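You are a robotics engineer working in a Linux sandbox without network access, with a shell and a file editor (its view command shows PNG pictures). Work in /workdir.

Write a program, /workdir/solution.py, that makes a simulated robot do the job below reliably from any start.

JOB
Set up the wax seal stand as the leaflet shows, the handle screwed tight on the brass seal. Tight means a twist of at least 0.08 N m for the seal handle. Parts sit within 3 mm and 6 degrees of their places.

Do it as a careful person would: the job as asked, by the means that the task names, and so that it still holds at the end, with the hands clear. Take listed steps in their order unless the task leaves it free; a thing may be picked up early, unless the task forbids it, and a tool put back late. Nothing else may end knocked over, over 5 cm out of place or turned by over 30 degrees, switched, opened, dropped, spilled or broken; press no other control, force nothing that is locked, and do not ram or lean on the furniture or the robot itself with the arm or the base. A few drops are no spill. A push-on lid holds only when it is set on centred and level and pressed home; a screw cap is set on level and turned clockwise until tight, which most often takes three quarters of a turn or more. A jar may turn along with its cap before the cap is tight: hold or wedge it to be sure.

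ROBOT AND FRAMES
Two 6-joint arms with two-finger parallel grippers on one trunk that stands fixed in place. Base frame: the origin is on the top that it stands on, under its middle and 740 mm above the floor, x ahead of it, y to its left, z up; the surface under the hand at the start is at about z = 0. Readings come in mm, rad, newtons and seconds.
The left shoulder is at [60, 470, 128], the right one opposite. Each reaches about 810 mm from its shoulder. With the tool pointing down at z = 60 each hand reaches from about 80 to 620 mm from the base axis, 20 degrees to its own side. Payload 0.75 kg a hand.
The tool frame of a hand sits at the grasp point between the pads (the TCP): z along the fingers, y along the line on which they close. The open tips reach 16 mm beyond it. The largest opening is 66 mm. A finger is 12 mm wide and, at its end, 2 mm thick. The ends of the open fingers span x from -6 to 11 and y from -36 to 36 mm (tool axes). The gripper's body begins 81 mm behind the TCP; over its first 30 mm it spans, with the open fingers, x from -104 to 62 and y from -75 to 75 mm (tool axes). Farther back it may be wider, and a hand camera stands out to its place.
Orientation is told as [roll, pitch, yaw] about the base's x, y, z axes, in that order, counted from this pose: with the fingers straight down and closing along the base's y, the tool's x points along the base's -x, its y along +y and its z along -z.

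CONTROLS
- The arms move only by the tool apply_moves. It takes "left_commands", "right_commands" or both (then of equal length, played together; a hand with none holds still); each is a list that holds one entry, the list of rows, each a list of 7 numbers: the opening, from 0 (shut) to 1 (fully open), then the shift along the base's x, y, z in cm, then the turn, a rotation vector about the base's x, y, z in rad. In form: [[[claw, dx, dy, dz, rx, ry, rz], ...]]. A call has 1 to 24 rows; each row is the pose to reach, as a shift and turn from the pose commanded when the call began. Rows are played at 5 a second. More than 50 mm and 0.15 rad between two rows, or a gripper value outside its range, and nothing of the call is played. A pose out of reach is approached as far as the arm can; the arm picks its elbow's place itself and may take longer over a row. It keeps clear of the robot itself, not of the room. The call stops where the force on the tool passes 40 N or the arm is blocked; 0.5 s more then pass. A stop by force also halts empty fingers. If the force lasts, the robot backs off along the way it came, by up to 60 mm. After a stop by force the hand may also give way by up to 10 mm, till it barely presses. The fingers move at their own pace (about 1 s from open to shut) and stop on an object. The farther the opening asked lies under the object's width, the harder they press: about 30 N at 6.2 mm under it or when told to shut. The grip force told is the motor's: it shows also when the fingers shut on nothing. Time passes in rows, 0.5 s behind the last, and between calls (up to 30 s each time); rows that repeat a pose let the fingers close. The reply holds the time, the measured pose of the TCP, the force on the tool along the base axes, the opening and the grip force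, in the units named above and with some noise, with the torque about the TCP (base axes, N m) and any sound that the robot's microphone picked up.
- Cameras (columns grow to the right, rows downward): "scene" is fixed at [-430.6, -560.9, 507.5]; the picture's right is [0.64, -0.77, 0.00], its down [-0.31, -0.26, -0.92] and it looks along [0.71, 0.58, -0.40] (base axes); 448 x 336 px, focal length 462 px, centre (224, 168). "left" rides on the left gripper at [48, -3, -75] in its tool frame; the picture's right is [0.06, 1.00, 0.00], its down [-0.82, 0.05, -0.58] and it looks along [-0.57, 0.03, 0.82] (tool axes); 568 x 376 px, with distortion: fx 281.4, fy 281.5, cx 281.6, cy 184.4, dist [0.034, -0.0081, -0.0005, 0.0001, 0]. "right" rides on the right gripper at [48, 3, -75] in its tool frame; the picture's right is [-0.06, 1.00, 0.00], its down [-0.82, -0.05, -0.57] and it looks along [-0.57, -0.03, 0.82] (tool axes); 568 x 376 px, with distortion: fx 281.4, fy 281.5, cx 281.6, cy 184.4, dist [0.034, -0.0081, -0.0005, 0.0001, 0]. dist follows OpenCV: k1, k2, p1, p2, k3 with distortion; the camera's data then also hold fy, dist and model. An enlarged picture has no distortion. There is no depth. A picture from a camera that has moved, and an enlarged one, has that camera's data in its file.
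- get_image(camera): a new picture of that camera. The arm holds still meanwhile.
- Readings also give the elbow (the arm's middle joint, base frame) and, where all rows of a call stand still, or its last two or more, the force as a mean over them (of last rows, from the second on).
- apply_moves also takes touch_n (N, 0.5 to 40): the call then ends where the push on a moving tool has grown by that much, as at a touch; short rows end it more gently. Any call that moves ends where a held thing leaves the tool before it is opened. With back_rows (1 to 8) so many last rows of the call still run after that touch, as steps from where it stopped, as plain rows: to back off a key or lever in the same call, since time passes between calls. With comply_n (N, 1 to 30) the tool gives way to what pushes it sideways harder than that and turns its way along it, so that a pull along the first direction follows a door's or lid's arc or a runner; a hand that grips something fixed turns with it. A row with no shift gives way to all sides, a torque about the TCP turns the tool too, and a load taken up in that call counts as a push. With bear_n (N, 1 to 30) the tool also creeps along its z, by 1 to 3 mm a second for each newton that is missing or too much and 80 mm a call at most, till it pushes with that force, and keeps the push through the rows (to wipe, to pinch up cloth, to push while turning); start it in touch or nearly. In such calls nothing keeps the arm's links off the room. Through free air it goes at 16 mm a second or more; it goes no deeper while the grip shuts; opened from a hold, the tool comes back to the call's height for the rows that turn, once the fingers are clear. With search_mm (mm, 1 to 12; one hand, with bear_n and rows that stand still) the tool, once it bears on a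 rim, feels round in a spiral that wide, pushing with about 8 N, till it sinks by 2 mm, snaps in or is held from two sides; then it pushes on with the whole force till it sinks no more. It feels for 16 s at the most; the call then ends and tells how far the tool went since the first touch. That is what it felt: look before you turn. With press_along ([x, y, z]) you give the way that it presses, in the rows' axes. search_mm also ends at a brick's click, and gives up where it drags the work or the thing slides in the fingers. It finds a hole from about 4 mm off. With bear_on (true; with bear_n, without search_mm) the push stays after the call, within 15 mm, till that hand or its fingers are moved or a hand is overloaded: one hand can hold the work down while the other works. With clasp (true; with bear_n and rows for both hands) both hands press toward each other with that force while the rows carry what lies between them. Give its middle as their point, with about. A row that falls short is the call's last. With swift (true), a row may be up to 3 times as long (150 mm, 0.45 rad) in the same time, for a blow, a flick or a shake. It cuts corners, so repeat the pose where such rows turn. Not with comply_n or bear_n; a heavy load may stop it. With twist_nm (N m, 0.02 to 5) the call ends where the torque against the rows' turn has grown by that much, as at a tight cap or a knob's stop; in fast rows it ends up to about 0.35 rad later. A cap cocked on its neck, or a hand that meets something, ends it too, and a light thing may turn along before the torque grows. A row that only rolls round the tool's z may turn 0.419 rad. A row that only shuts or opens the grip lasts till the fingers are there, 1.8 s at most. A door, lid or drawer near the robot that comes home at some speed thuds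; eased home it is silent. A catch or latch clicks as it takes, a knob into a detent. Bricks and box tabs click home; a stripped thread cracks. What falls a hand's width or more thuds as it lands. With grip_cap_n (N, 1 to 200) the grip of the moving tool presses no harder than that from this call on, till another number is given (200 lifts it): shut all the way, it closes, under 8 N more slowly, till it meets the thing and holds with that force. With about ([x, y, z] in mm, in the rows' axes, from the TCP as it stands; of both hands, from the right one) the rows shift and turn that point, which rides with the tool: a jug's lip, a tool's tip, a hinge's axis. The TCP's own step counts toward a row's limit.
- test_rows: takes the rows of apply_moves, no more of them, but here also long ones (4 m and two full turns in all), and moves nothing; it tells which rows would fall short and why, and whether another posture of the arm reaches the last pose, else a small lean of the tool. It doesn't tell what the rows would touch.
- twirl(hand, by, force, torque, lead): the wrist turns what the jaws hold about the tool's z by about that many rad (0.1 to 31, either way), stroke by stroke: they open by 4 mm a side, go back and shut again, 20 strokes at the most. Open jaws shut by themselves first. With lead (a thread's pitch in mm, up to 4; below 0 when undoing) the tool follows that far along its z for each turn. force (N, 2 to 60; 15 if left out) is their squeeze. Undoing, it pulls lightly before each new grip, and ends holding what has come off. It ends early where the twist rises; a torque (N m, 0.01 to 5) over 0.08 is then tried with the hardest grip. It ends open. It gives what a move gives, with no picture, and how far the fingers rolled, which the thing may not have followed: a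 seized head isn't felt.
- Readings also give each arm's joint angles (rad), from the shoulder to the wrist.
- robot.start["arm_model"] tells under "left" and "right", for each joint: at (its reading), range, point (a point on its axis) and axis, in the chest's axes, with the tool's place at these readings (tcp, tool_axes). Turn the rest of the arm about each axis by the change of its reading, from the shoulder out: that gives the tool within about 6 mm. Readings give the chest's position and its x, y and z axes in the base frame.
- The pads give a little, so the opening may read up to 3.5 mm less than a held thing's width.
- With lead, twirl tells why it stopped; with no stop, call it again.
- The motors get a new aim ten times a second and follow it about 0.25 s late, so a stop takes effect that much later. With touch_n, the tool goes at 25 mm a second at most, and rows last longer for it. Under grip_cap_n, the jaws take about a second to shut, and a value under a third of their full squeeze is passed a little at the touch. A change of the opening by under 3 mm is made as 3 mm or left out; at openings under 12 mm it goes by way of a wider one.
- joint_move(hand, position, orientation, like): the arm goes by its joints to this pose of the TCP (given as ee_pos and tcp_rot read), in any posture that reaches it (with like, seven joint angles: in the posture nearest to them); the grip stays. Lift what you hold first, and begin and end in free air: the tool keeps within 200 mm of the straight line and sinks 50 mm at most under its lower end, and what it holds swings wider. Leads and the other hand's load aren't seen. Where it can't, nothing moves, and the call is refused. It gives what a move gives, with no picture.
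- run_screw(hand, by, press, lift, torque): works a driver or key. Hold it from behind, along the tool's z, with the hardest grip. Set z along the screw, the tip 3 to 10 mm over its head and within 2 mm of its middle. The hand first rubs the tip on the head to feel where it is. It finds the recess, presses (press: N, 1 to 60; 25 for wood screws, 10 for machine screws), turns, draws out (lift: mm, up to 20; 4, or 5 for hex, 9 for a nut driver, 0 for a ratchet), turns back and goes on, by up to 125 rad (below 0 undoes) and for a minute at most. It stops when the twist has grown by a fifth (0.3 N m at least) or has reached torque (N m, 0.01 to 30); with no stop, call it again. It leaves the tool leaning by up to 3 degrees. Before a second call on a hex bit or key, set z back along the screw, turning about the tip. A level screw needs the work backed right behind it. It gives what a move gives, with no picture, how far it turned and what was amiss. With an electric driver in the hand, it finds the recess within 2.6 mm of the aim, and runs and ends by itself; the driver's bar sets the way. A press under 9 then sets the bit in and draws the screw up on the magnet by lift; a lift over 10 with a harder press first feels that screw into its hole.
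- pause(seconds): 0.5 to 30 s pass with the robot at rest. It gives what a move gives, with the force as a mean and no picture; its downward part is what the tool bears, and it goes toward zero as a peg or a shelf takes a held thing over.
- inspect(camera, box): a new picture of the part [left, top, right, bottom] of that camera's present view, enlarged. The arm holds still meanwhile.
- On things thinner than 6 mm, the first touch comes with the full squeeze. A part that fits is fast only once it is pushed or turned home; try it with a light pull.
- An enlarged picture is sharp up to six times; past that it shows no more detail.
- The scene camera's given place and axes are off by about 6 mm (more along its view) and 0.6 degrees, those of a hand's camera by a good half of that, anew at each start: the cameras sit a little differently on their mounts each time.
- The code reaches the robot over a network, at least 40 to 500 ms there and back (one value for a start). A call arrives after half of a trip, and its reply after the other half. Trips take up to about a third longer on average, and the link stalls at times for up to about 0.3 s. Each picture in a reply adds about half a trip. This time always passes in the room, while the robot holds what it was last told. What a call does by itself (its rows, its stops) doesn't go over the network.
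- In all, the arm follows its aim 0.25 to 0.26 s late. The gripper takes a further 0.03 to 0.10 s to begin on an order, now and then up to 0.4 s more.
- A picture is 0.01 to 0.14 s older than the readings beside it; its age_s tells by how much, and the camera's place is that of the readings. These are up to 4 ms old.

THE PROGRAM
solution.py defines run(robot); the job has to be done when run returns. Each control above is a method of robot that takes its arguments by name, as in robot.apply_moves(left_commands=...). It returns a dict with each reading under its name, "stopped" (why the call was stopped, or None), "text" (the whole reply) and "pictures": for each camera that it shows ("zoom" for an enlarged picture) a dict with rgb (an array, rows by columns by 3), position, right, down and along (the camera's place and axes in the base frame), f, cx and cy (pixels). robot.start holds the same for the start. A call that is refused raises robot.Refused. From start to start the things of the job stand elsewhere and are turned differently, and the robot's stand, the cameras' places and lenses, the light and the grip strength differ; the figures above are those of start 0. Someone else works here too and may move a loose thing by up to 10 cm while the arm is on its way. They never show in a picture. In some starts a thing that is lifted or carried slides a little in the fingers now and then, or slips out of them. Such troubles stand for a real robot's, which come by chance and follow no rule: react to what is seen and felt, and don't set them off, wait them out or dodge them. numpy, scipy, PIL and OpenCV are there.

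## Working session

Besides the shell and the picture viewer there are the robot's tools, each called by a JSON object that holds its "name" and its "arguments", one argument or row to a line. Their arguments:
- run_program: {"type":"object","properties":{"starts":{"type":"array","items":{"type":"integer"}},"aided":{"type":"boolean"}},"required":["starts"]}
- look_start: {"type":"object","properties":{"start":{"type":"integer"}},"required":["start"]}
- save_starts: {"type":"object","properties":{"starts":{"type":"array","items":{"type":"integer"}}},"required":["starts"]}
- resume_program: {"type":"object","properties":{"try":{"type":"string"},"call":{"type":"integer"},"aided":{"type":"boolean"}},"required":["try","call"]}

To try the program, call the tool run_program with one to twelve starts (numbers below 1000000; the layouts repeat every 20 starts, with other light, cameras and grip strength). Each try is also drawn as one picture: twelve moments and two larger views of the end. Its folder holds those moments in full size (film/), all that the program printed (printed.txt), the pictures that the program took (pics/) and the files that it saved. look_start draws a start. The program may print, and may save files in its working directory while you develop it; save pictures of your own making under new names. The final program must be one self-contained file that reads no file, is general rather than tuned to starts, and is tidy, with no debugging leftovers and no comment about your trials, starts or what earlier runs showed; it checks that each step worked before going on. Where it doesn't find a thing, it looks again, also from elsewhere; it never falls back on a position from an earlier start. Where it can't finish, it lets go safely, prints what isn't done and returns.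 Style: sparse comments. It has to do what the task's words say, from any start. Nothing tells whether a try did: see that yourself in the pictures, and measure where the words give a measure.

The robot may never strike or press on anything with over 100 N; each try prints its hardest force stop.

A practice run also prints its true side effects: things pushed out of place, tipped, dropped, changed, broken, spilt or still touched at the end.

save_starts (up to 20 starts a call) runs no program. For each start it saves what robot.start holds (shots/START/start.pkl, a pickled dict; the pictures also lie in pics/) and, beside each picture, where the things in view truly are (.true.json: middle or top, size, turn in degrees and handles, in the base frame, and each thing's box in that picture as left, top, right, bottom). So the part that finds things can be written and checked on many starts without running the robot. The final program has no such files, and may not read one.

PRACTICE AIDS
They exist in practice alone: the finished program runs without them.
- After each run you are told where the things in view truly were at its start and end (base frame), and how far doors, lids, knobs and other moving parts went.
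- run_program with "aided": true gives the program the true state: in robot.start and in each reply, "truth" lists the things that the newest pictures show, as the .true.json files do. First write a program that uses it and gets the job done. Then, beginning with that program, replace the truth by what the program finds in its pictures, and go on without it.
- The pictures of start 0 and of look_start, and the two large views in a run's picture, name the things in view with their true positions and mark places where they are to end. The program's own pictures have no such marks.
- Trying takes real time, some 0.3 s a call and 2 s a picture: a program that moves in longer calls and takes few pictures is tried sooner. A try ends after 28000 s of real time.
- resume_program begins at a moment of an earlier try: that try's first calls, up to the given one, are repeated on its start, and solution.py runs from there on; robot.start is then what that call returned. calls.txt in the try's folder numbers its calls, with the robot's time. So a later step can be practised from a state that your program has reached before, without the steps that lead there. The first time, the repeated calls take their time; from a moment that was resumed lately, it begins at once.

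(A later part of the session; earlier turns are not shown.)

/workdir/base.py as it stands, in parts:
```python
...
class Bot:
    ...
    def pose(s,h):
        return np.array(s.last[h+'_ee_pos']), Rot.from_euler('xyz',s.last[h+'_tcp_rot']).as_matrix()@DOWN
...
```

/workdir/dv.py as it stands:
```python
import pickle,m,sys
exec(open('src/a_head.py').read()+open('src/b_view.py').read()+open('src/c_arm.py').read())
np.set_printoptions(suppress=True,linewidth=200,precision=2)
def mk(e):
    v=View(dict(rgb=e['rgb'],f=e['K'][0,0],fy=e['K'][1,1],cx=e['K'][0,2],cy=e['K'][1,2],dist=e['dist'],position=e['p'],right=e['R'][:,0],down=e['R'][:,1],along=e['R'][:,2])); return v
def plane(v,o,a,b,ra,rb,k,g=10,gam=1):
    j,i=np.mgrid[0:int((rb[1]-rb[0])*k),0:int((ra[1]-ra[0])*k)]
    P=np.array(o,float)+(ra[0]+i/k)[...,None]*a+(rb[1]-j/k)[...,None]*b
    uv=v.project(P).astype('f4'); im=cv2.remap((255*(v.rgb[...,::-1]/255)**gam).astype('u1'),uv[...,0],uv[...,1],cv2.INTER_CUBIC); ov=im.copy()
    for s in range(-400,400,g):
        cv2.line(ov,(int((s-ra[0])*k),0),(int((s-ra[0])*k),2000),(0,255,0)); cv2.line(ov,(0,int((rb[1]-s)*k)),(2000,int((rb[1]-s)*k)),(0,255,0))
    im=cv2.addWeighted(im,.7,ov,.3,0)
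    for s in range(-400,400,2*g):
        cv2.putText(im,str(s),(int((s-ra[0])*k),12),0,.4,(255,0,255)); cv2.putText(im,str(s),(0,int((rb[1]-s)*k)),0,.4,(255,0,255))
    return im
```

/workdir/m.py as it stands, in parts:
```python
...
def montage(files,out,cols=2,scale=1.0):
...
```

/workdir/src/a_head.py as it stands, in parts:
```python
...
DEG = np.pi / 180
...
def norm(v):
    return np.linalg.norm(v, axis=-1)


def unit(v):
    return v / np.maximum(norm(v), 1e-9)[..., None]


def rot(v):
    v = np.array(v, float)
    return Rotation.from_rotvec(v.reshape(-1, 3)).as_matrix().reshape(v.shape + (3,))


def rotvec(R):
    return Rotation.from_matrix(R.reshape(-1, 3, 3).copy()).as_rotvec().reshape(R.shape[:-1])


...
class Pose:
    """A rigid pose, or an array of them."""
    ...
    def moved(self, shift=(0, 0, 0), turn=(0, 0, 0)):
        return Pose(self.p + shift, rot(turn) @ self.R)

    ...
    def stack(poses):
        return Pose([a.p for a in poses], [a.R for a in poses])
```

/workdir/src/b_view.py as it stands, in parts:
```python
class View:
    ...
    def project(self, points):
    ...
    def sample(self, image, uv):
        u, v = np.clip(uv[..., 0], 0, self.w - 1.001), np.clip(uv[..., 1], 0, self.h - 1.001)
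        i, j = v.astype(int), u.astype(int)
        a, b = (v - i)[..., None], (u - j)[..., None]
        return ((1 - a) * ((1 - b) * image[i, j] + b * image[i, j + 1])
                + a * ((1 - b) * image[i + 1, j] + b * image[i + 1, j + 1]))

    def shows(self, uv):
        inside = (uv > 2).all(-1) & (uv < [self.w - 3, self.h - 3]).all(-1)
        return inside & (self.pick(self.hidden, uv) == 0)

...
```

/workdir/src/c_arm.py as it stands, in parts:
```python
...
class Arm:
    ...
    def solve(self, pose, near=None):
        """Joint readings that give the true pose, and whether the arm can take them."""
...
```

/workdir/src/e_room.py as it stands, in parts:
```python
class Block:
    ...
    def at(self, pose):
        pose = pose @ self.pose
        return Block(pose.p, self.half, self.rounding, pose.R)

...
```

View /workdir/v/a.png

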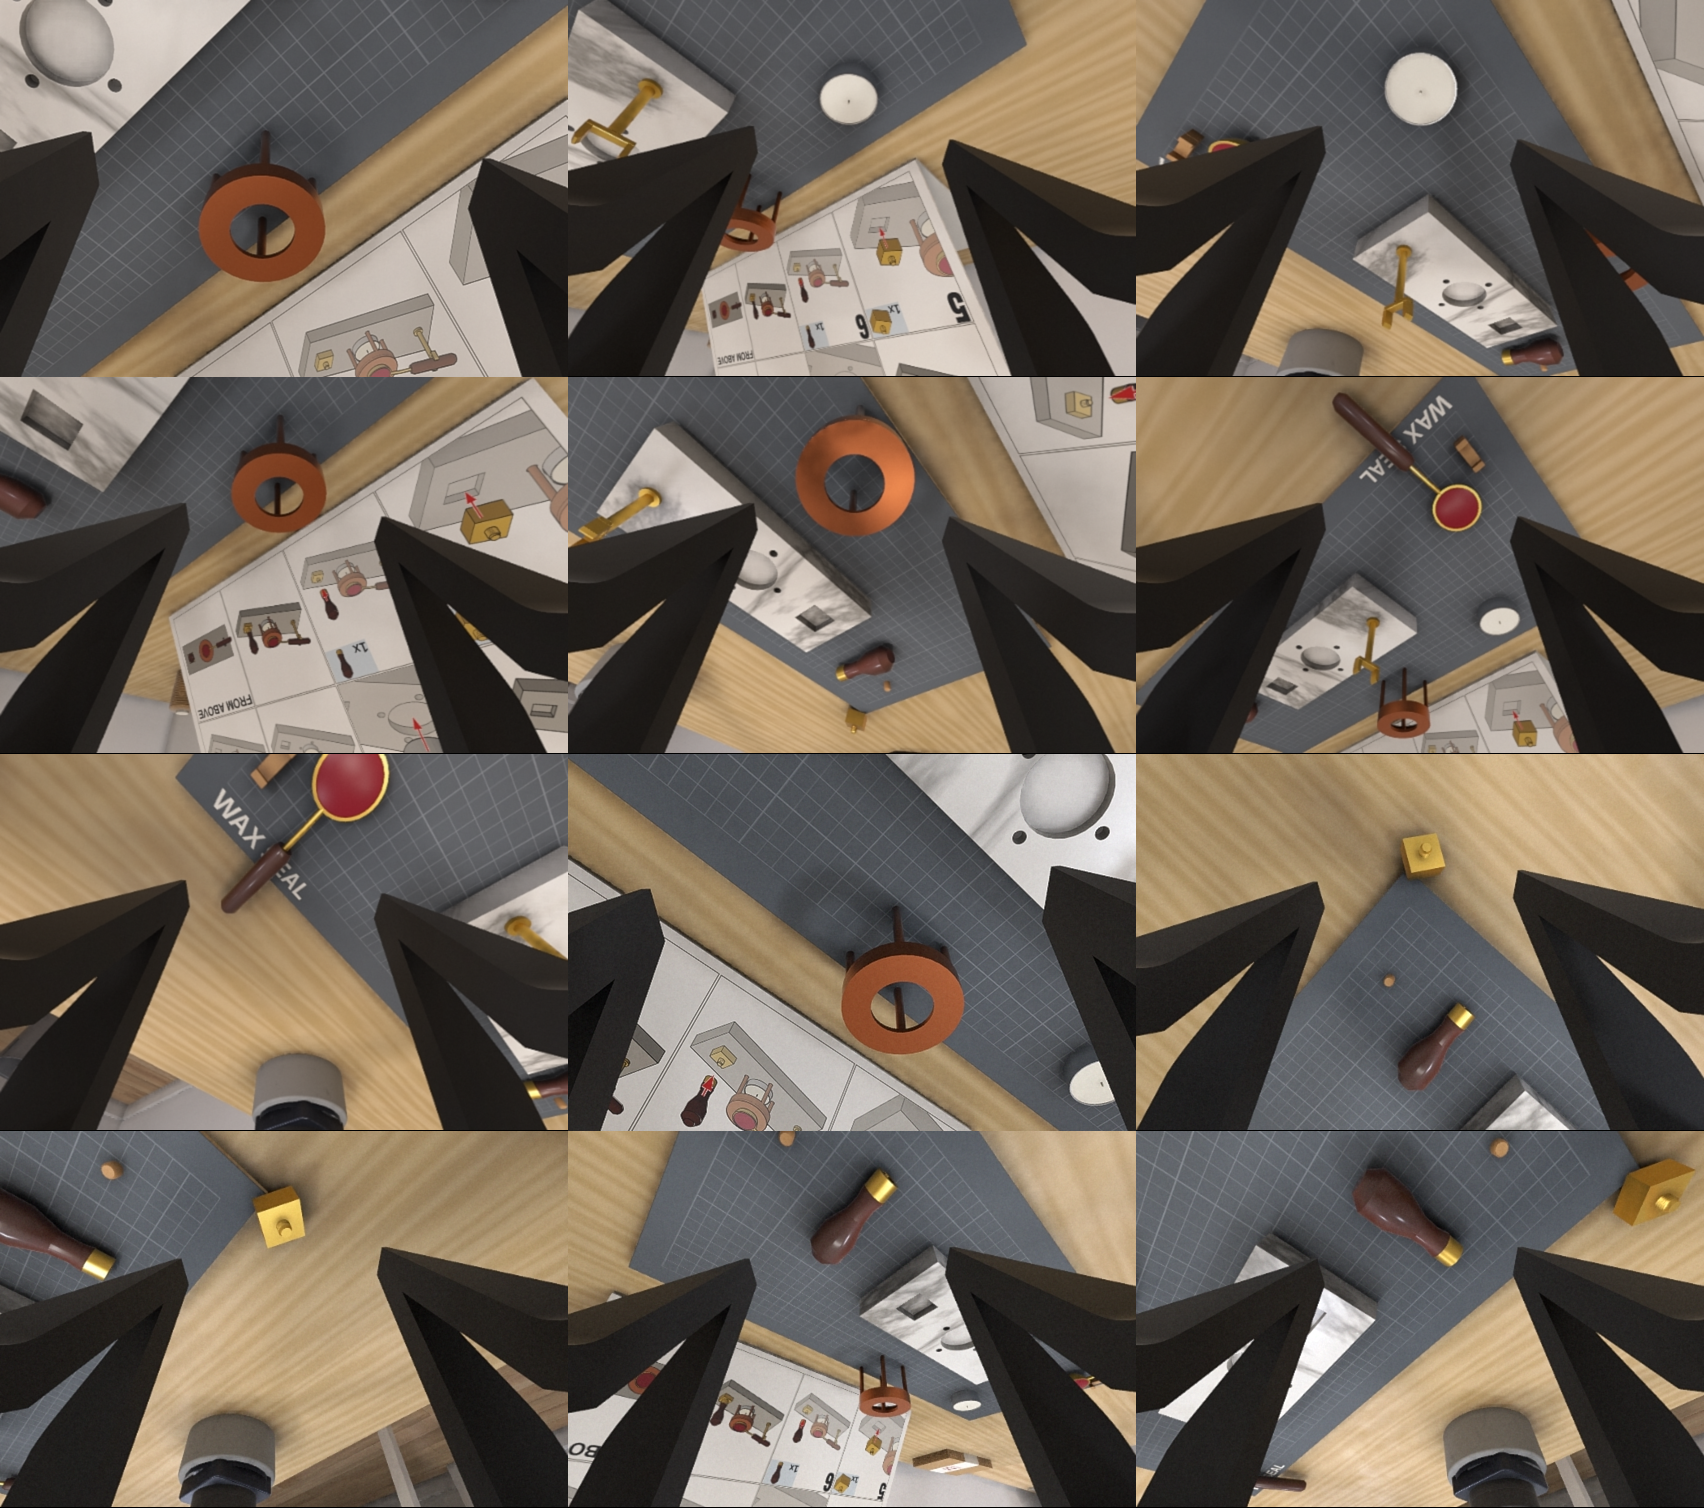

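```bash
cd /workdir && cat src/dev_geo.py | head -50; cat > t1.py <<'E'
from dv import *
for s in (2,9):
    d=pickle.load(open(f'runs/006_start{s}/geo.pkl','rb'))
    out=d[0] if isinstance(d,tuple) else d
    print(type(d),[(e['tag'],e['rgb'].shape[:2],int(e['K'][0,0])) for e in out]); print(out[0].keys())
E
python3 t1.py
```

```text
import pickle
def run(robot):
    T={t['name']:t for t in robot.start['truth']}
    S=np.array(T['marble stand']['centre'])*[1,1,0]
    arms={s:Arm(robot,s) for s in('left','right')}; L,R=arms['left'],arms['right']; out=[]
    def go(a,p,Rm):
        q,ok=a.solve(Pose(p,Rm))
        if not ok: print('no',p); return False
        s=a.follow([q])
        if s: print(s)
        print('err',a.tool().to(Pose(p,Rm))[:3].round(1),np.degrees(a.play).round(2)); return True
    def keep(v,tag):
        out.append(dict(tag=tag,rgb=v.rgb.astype('u1'),K=v.K,dist=v.dist,p=v.cam.p,R=v.cam.R,tools={s:(a.tool().p,a.tool().R,a.width) for s,a in arms.items()},mount=(v.arm.camera_mount().p,v.arm.camera_mount().R),side=v.arm.side))
    def zoom(a,P,size,tag):
        v=a.fix(a.look()); uv=v.project(np.array(P,float)); w=np.clip(size*v.f/norm(P-v.cam.p),50,280)
        c=np.clip(uv,[w,w*.66],[568-w,376-w*.66])
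        z=a.look([int(c[0]-w),int(c[1]-w*.66),int(c[0]+w),int(c[1]+w*.66)]); keep(z,tag)
    for a in (L,R): a.cal[18:21]=a.cal_mean[18:21]=-S
    go(L,[-60,330,220],facing(-.5))
    for a in (R,L):
        for y,yaw,lean,z in((170,60,25,170),(100,0,0,130),(110,130,20,160),(60,90,-25,130),(150,-30,20,150),(150,80,0,100)):
            if go(a,[0,a.sign*y,z],facing(-a.sign*yaw*DEG,lean*DEG)):
                v=a.fix(a.look()); print(v.fixed)
        keep(a.look([140,60,424,248]),'finger')
        print(np.degrees(a.cal[:12]).round(2),a.cal[12:15].round(1),a.cal[18:21].round(1))
        go(a,[-60,a.sign*330,220],facing(-.5*a.sign))
    for name,size in(('tea light',35),('wax stove',60),('melting spoon',70),('brass seal',30),('seal handle',45),('fork',55),('square',30),('round',40)):
        P=np.array(T[name]['centre'])-S if name in T else np.array({'fork':[0,78,60.],'square':[0,-68,28.],'round':[0,0,28.]}[name])
        a=L if P[1]>0 else R
        for yaw,lean in((90,25),(20,-10),(150,-15),(80,-30)):
            Rm=facing(-a.sign*yaw*DEG,lean*DEG); cam=Pose([0,0,0],Rm)@a.camera_mount()
            d=cam.R@unit(np.array([0,-.3,1])); p=P-d*(235 if lean<0 else 200)-cam.p
            if p[2]<100: p=P-d*270-cam.p
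            if p[0]>130 or not go(a,p,Rm): continue
            zoom(a,P,size,name)
        go(a,[-60,a.sign*330,220],facing(-.5*a.sign))
    go(L,[0,330,150],facing(-90*DEG,-55*DEG)); 
    for yaw in(90,0,180):
        go(R,[0,0,150],facing(yaw*DEG)); keep(L.look(),'grip'); keep(L.look([160,40,410,205]),'grip')
    pickle.dump(out,open('geo.pkl','wb'))
<class 'list'> [('finger', (377, 568), 566), ('finger', (377, 568), 566), ('tea light', (377, 568), 1586), ('tea light', (377, 568), 1602), ('tea light', (377, 568), 1603), ('wax stove', (377, 568), 932), ('wax stove', (377, 568), 1120), ('wax stove', (377, 568), 1129), ('melting spoon', (377, 568), 802), ('melting spoon', (377, 568), 960), ('melting spoon', (377, 568), 960), ('melting spoon', (377, 568), 960), ('brass seal', (377, 568), 1602), ('brass seal', (377, 568), 1602), ('brass seal', (377, 568), 1603), ('brass seal', (377, 568), 1602), ('seal handle', (377, 568), 1232), ('seal handle', (377, 568), 1483), ('seal handle', (377, 568), 1498), ('fork', (377, 568), 1001), ('fork', (377, 568), 1214), ('fork', (377, 568), 1233), ('fork', (377, 568), 1213), ('square', (377, 568), 1600), ('square', (377, 568), 1600), ('square', (377, 568), 1602), ('square', (377, 568), 1600), ('round', (377, 568), 1602), ('round', (377, 568), 1602), ('round', (377, 568), 1602), ('grip', (376, 568), 281), ('grip', (377, 568), 643), ('grip', (376, 568), 281), ('grip', (377, 568), 643), ('grip', (376, 568), 281), ('grip', (377, 568), 643)]
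dict_keys(['tag', 'rgb', 'K', 'dist', 'p', 'R', 'tools', 'mount', 'side'])
<class 'list'> [('finger', (377, 568), 566), ('finger', (377, 568), 566), ('tea light', (377, 568), 1602), ('tea light', (377, 568), 1600), ('tea light', (377, 568), 1602), ('wax stove', (377, 568), 1075), ('wax stove', (377, 568), 1128), ('melting spoon', (377, 568), 802), ('melting spoon', (377, 568), 954), ('melting spoon', (377, 568), 966), ('melting spoon', (377, 568), 954), ('brass seal', (377, 568), 1602), ('brass seal', (377, 568), 1602), ('brass seal', (377, 568), 1600), ('brass seal', (377, 568), 1600), ('seal handle', (377, 568), 1251), ('seal handle', (377, 568), 1496), ('seal handle', (377, 568), 1465), ('seal handle', (377, 568), 1483), ('fork', (377, 568), 1204), ('fork', (377, 568), 1222), ('fork', (377, 568), 1214), ('square', (377, 568), 1600), ('square', (377, 568), 1602), ('square', (377, 568), 1602), ('square', (377, 568), 1600), ('round', (377, 568), 1602), ('round', (377, 568), 1602), ('round', (377, 568), 1600), ('grip', (376, 568), 281), ('grip', (377, 568), 643), ('grip', (376, 568), 281), ('grip', (377, 568), 643), ('grip', (376, 568), 281), ('grip', (377, 568), 643)]
dict_keys(['tag', 'rgb', 'K', 'dist', 'p', 'R', 'tools', 'mount', 'side'])
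```

```bash
cd /workdir && cat > t1.py <<'E'
from dv import *
out=pickle.load(open(f'runs/006_start9/geo.pkl','rb'))
ims=[e['rgb'][...,::-1].copy() for e in out if e['tag'] in('tea light','wax stove','melting spoon','brass seal','seal handle')]
m.montage(ims[1:],'v/a.png',4,.75)
E
python3 t1.py; tail -20 runs/006_start9/printed.txt | cut -c1-300
```

```text
err [0.2 0.9 0.3] [0.2  0.62 0.36 0.33 0.4  0.2 ]
no [ -2.15283413  47.1202829  176.74787616]
err [0.9 2.  3.3] [0.34 0.57 0.63 0.28 0.36 0.2 ]
err [-2.1 -0.6  0.4] [0.34 0.57 0.63 0.28 0.44 0.2 ]
err [ 5.6 -0.3  3.2] [0.35 0.57 0.63 0.33 0.44 0.2 ]
err [-0.8  1.9 -7.2] [0.35 0.57 0.46 0.33 0.44 0.2 ]
err [1.3 0.2 6.1] [0.2  0.62 0.36 0.33 0.4  0.2 ]
err [-1.5 -2.7  1.1] [0.2  0.62 0.36 0.33 0.4  0.2 ]
err [ 2.2  1.5 -2.1] [0.2  0.55 0.41 0.33 0.48 0.2 ]
err [ 0.4 -1.5 -1.5] [0.26 0.55 0.41 0.36 0.48 0.2 ]
err [-2.1  1.1 -2.6] [0.3  0.55 0.33 0.36 0.48 0.2 ]
no [ -1.16297371  32.12970151 134.31077012]
err [ 1.3 -1.2  6. ] [0.3  0.55 0.33 0.36 0.48 0.2 ]
err [-0.4  0.9  0. ] [0.3  0.55 0.33 0.36 0.53 0.2 ]
err [ 0.6 -2.6 -2.2] [0.33 0.55 0.33 0.37 0.53 0.2 ]
err [ 0.1  0.9 -6.7] [0.34 0.55 0.33 0.37 0.53 0.2 ]
err [ 1.5  0.5 -0.2] [0.35 0.57 0.46 0.33 0.44 0.2 ]
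err [ 3.9 -1.1  8.2] [0.31 0.55 0.33 0.26 0.44 0.2 ]
err [-4.2  2.2 -1.7] [0.31 0.55 0.33 0.31 0.5  0.2 ]
err [ 0.6 -1.8 -4.6] [0.31 0.55 0.33 0.29 0.5  0.2 ]
```

View /workdir/v/a.png

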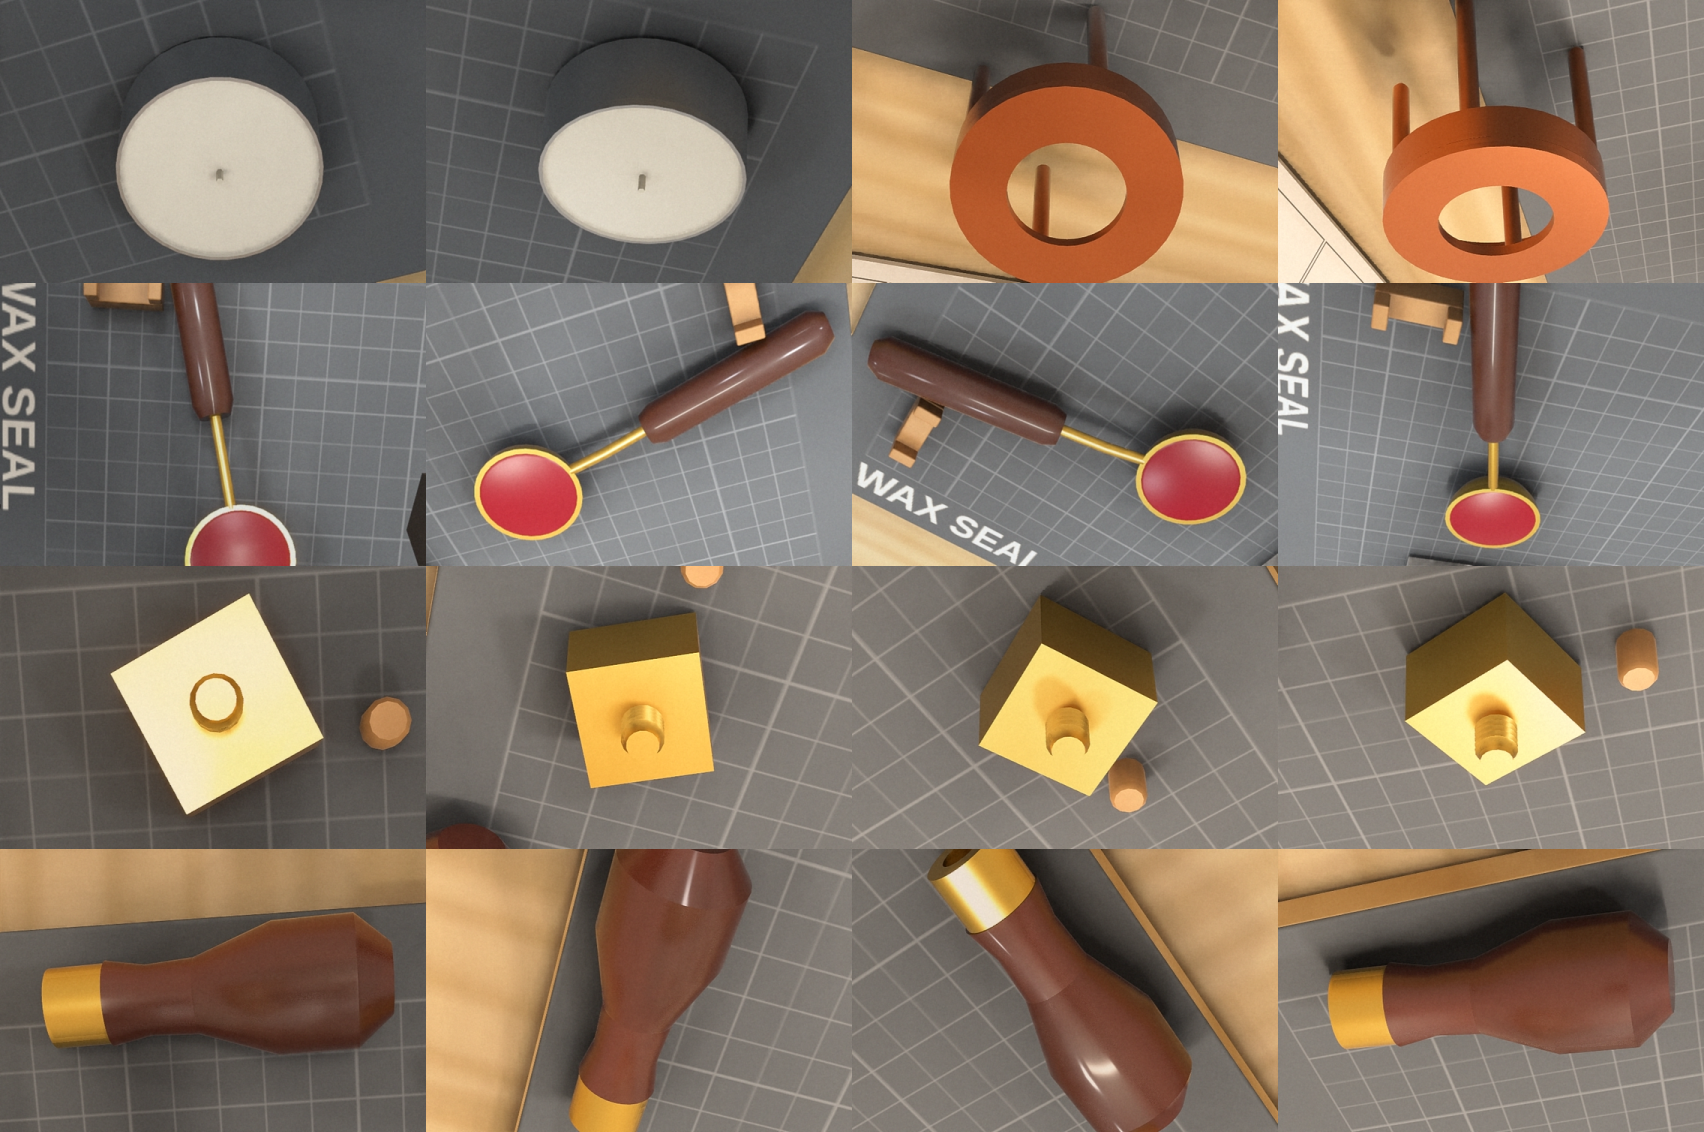

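```bash
cd /workdir && cat > fit0.py <<'E'
from dv import *
def ring(r,z,at=(0,0),n=32):
    a=np.arange(n)*2*np.pi/n
    return np.c_[at[0]+r*np.cos(a),at[1]+r*np.sin(a),np.full(n,float(z))]
def turned(profile,at=(0,0),n=32): return np.concatenate([ring(r,z,at,n) for r,z in profile])
def square(h,z): return np.array([[h,h,z],[-h,h,z],[-h,-h,z],[h,-h,z]],float)
def along_x(P,z=0): return P[:,[2,0,1]]+[0,0,z]
def tea(r=19,h=14.): return [turned([(r,0),(r,h)])],[ring(r,h)]
def stove(R=29,h=53.,t=12.,r=15,lr=2.5,ld=25.8):
    return [turned([(R,h-t),(R,h)])]+[turned([(lr-.6,0),(lr,1),(lr,h-t)],a,12) for a in ld*np.array([[1,0],[0,1],[-1,0],[0,-1]])],[ring(R,h),ring(r,h)]
def spoon(R=17.5,rw=15.7,zw=0.,zr=-1.,rr=1.7,x0=45.,x1=50.,r0=4.5,r1=7.,x2=99.,r2=7.,x3=104.5,r3=4.,d=12.,rb=8.,rm=14.,zg=-1.):
    return [turned([(rb,-d),(rm,-d/2),(R,0)]),along_x(turned([(rr,R),(rr,x0)],n=12),zr),along_x(turned([(r0,x0),(r1,x1),(r2,x2),(r3,x3)]),zg)],[ring(R,0),ring(rw,zw)]
def seal(a=12.,h=16.,r=4.,H=25.): return [np.r_[square(a,0),square(a,h)],turned([(r,h),(r,H)])],[square(a,h)]
def handle(r0=7.75,z1=12.,r1=8.2,z2=29.,r2=7.,z3=46.,r3=13.,z4=62.,r4=13.,z5=69.,r5=7.):
    return [turned([(r0,0),(r0,z1)]),turned([(r1,z1),(r2,z2)]),turned([(r2,z2),(r3,z3),(r4,z4),(r5,z5)])],[]
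def pocket(r=19.8,x=0.,y=0.,z=28.): return [],[ring(r,z,(x,y))]
def samples(shape,view,pose,count=150):
    pieces,rims=shape; loops=[]
    for k,P in enumerate(pieces):
        uv=view.project(pose(P)); i=cv2.convexHull(uv.astype('f4'),returnPoints=False)[:,0]; loops.append((k,i,uv[i]))
    for k,P in enumerate(rims):
        loops.append((len(pieces)+k,np.arange(len(P)),view.project(pose(P))))
    total=sum(norm(np.roll(l[2],-1,0)-l[2]).sum() for l in loops); out=[]
    for k,i,uv in loops:
        e=np.roll(uv,-1,0)-uv; L=norm(e); n=unit(e[:,::-1]*[1,-1]); n*=np.sign(((uv-uv.mean(0))*n).sum())
        s=np.arange(.5*total/count,L.sum(),total/count); j=np.searchsorted(np.cumsum(L),s); t=1-(np.cumsum(L)[j]-s)/L[j]
        out.append((k,i[j],np.roll(i,-1)[j],t,uv[j]+e[j]*t[:,None],n[j],uv,n))
    res=[]
    for k,a,b,t,p,n,_,_ in out:
        keep=view.shows(p)
        if k<len(pieces):
            for o in out[:len(pieces)]:
                if o[0]!=k: keep&=((p[:,None]-o[6])*o[7]).sum(-1).max(1)>1.5
        res.append((k,a[keep],b[keep],t[keep],n[keep]))
    return res
def pts(shape,res):
    V=shape[0]+shape[1]
    return np.concatenate([V[k][a]*(1-t[:,None])+V[k][b]*t[:,None] for k,a,b,t,n in res])
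def edges(view,uv,n,reach):
    if not hasattr(view,'feat'):
        s=np.sqrt(cv2.GaussianBlur(view.rgb,(0,0),.7)+8); view.feat=s.mean(2,keepdims=True)+2*(s-s.mean(2,keepdims=True))
    t=np.arange(-reach-1.5,reach+1.6,.5); tang=n[:,::-1]*[1,-1]
    pr=sum(view.sample(view.feat,uv[:,None]+n[:,None]*t[:,None]+tang[:,None]*o) for o in(-1.5,0,1.5))/3
    g=norm(pr[:,3:]-pr[:,:-3]); t=(t[3:]+t[:-3])/2
    peak=(g[:,1:-1]>=g[:,2:])&(g[:,1:-1]>=g[:,:-2])
    sc=np.minimum(g[:,1:-1],1.5+.1*g[:,1:-1])*peak*np.exp(-(t[1:-1]/reach)**2*1.5); j=sc.argmax(1)+1; r=np.arange(len(uv))
    a,b,c=g[r,j-1],g[r,j],g[r,j+1]
    return t[j]+.25*(a-c)/np.minimum(a-2*b+c,-1e-6),np.clip(b/1.,0,1)*(sc.max(1)>0)
def draw(view,shape,pose,k=1):
    im=view.rgb[...,::-1].astype('u1').copy(); im=cv2.resize(im,None,fx=k,fy=k,interpolation=cv2.INTER_CUBIC)
    for u in view.project(pose(pts(shape,samples(shape,view,pose,200)))): cv2.circle(im,tuple(((u+.5)*k-.5).round().astype(int)),1,(0,255,0),-1)
    return im
def tpose(name,t,S):
    c=np.array(t['centre'])-S; Rz=rot(Z*t['yaw']*DEG)
    if name=='melting spoon': R=Rz@rot(Z*np.pi); return Pose(c+R@[-43.5,0,3],R)
    if name=='seal handle': R=Rz@rot(-Y*t['tilt']*DEG); return Pose(c-R@[0,0,34.5],R)
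    return Pose(c-Z*t['size'][2]/2,Rz)
def joint(fn,sets,free,reaches=(3,2,2,1.2,.8,.6,.5,.5),dims=None):
    import inspect; d0={k:v.default for k,v in inspect.signature(fn).parameters.items()}; d0.update(dims or {})
    poses=[s[1] for s in sets]; x=np.array([d0[k] for k in free],float); x0=x.copy(); shifts=[[np.zeros(2) for v in s[0]] for s in sets]
    mkshape=lambda x:fn(**{**d0,**dict(zip(free,x))})
    nv=sum(len(s[0]) for s in sets)
    for it,reach in enumerate(reaches):
        N=len(x)+6*len(sets)+2*nv; H=np.zeros((N,N)); b=np.zeros(N); sh=mkshape(x); ds=[mkshape(x+.01*e) for e in np.eye(len(x))]; iv=0; rs=[]
        for i,(views,_) in enumerate(sets):
            for j,v in enumerate(views):
                res=samples(sh,v,poses[i],250); P0=pts(sh,res); P=poses[i](P0); n=np.concatenate([r[4] for r in res]); k=v.f/norm(P.mean(0)-v.cam.p)
                uv=v.project(P); d,w=edges(v,uv,n,max(reach*k,1.5)); d/=k
                g=np.stack([((v.project(P+.01*e)-uv)*n).sum(1)/.01/k for e in np.eye(3)],1)
                J=np.zeros((len(P),N))
                for a,s2 in enumerate(ds): J[:,a]=(g*(poses[i](pts(s2,res))-P)).sum(1)/.01
                o=len(x)+6*i; J[:,o:o+3]=g; J[:,o+3:o+6]=np.cross(P-poses[i].p,g); o=len(x)+6*len(sets)+2*iv; J[:,o:o+2]=-g@v.cam.R[:,:2]; iv+=1
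                w=w/(1+(d/(reach/2))**2)**2/.3**2/5; H+=(J.T*w)@J; b+=(J.T*w)@d; rs.append(np.median(np.abs(d)))
        pw=np.r_[np.full(len(x),1/1.5**2 if it>1 else 1e4),np.tile([.01]*3+[5]*3,len(sets)),np.full(2*nv,1/.3**2)]
        cur=np.r_[x-x0,np.zeros(6*len(sets)),np.concatenate([np.concatenate(s) for s in shifts])]
        st=np.linalg.solve(H+np.diag(pw),b-pw*cur); x+=st[:len(x)]; iv=0
        for i,(views,_) in enumerate(sets):
            o=len(x)+6*i; poses[i]=poses[i].moved(st[o:o+3],st[o+3:o+6])
            for j,v in enumerate(views):
                o=len(x)+6*len(sets)+2*iv; iv+=1; shifts[i][j]=shifts[i][j]+st[o:o+2]; v.cam.p+=v.cam.R[:,:2]@st[o:o+2]
    print({k:round(float(a),2) for k,a in zip(free,x)},'res',np.round(rs,2),'shift',np.concatenate([norm(np.array(s)) for s in shifts]))
    for p in poses: print(p.p,np.degrees(rotvec(p.R)),p.R[:,2],p.R[:,0])
    return mkshape(x),poses
import json,glob
def truth(s):
    T={}
    for f in glob.glob(f'shots/{s}/pics/*.true.json'): T.update({t['name']:t for t in json.load(open(f))['things']})
    return T,np.array(T['marble stand']['centre'])*[1,1,0]
def geosets(name,tag=None):
    sets=[]
    for s in(2,9):
        T,S=truth(s); out=pickle.load(open(f'runs/006_start{s}/geo.pkl','rb'))
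        sets.append(([mk(e) for e in out if e['tag']==(tag or name)],tpose(name,T[name],S) if name in T else Pose()))
    return sets
def show(sets,sh,poses,f='v/a.png',cols=3,k=1): m.montage([draw(v,sh,p) for (vs,_),p in zip(sets,poses) for v in vs],f,cols,k)
E
cat > t1.py <<'E'
from fit0 import *
ims=[]
for name,fn,free in(('tea light',tea,['r','h']),('wax stove',stove,['R','h','t','r','lr','ld']),('brass seal',seal,['a','h','r','H']),('seal handle',handle,'r0 z1 r1 z2 r2 z3 r3 z4 r4 z5 r5'.split()),('melting spoon',spoon,'R rw zw zr rr x0 x1 r0 r1 x2 r2 x3 r3 d rb rm zg'.split())):
    sets=geosets(name); print(name,[s[1].p for s in sets])
    sh,poses=joint(fn,sets,free)
    ims+=[draw(sets[i][0][j],sh,poses[i]) for i,j in((0,0),(0,2),(1,1))]
m.montage(ims,'v/a.png',3,1)
E
python3 t1.py
```

```text
tea light [array([111.,  65.,   8.]), array([ 95., 216.,   8.])]
{'r': 19.11, 'h': 15.04} res [0.04 0.03 0.03 0.03 0.03 0.03] shift [0.2  0.15 0.09 0.14 0.22 0.16]
[111.48  65.18   8.97] [ -0.08  -0.01 146.04] [-0.  0.  1.] [-0.83  0.56 -0.  ]
[ 95.67 216.09   9.11] [-0.26 -0.11 78.4 ] [-0.  0.  1.] [ 0.2   0.98 -0.  ]
wax stove [array([ 106. , -135. ,    8.5]), array([136. , -29. ,   8.5])]
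{'R': 29.05, 'h': 52.8, 't': 12.03, 'r': 14.96, 'lr': 2.41, 'ld': 25.51} res [0.03 0.05 0.04 0.05 0.04] shift [0.06 0.08 0.02 0.02 0.01]
[ 106.21 -134.59    8.46] [  0.07  -0.1  120.69] [ 0. -0.  1.] [-0.51  0.86  0.  ]
[136.19 -28.49   8.68] [ 0.14 -0.01 -0.78] [-0. -0.  1.] [ 1.   -0.01  0.  ]
brass seal [array([ -88. , -245. ,    8.5]), array([  -3. , -218. ,    8.5])]
{'a': 12.06, 'h': 16.05, 'r': 3.77, 'H': 24.76} res [0.01 0.04 0.02 0.02 0.01 0.02 0.03 0.02] shift [0.1  0.41 0.26 0.23 0.15 0.2  0.17 0.03]
[ -87.95 -244.88    9.52] [ 0.03  0.08 28.38] [ 0. -0.  1.] [ 0.88  0.48 -0.  ]
[  -2.98 -217.77    9.43] [ -0.1    0.03 115.36] [-0.  0.  1.] [-0.43  0.9  -0.  ]
seal handle [array([  78.61, -196.77,   16.39]), array([ 103.31, -243.  ,   16.39])]
{'r0': 8.0, 'z1': 11.98, 'r1': 7.91, 'z2': 28.45, 'r2': 7.0, 'z3': 46.01, 'r3': 13.0, 'z4': 62.02, 'r4': 13.01, 'z5': 69.05, 'r5': 6.94} res [0.07 0.05 0.04 0.05 0.05 0.06 0.04] shift [0.11 0.31 0.19 0.16 0.16 0.35 0.24]
[  78.2  -196.21   16.2 ] [ 68.03 -62.25  74.49] [ 0.07 -0.99  0.11] [0.01 0.11 0.99]
[ 102.94 -242.08   16.59] [  0.2  -83.82   0.89] [-0.99 -0.01  0.11] [0.11 0.01 0.99]
melting spoon [array([ -0.58, 239.38,  18.  ]), array([-15.21, 150.61,  18.  ])]
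{'R': 17.46, 'rw': 15.84, 'zw': -0.14, 'zr': 0.3, 'rr': 1.61, 'x0': 44.84, 'x1': 49.22, 'r0': 4.89, 'r1': 6.34, 'x2': 99.81, 'r2': 6.44, 'x3': 104.7, 'r3': 3.99, 'd': 12.46, 'rb': 8.48, 'rm': 14.31, 'zg': 1.21} res [0.26 0.28 0.2  0.19 0.08 0.23 0.2  0.21] shift [0.11 0.29 0.12 0.42 0.09 0.18 0.03 0.17]
[ -0.28 239.59  18.82] [   4.1    -0.84 -155.15] [-0.05 -0.    1.  ] [-0.91 -0.42 -0.05]
[-14.75 151.15  20.38] [ -2.85   3.63 103.3 ] [0.   0.07 1.  ] [-0.23  0.97 -0.07]
```

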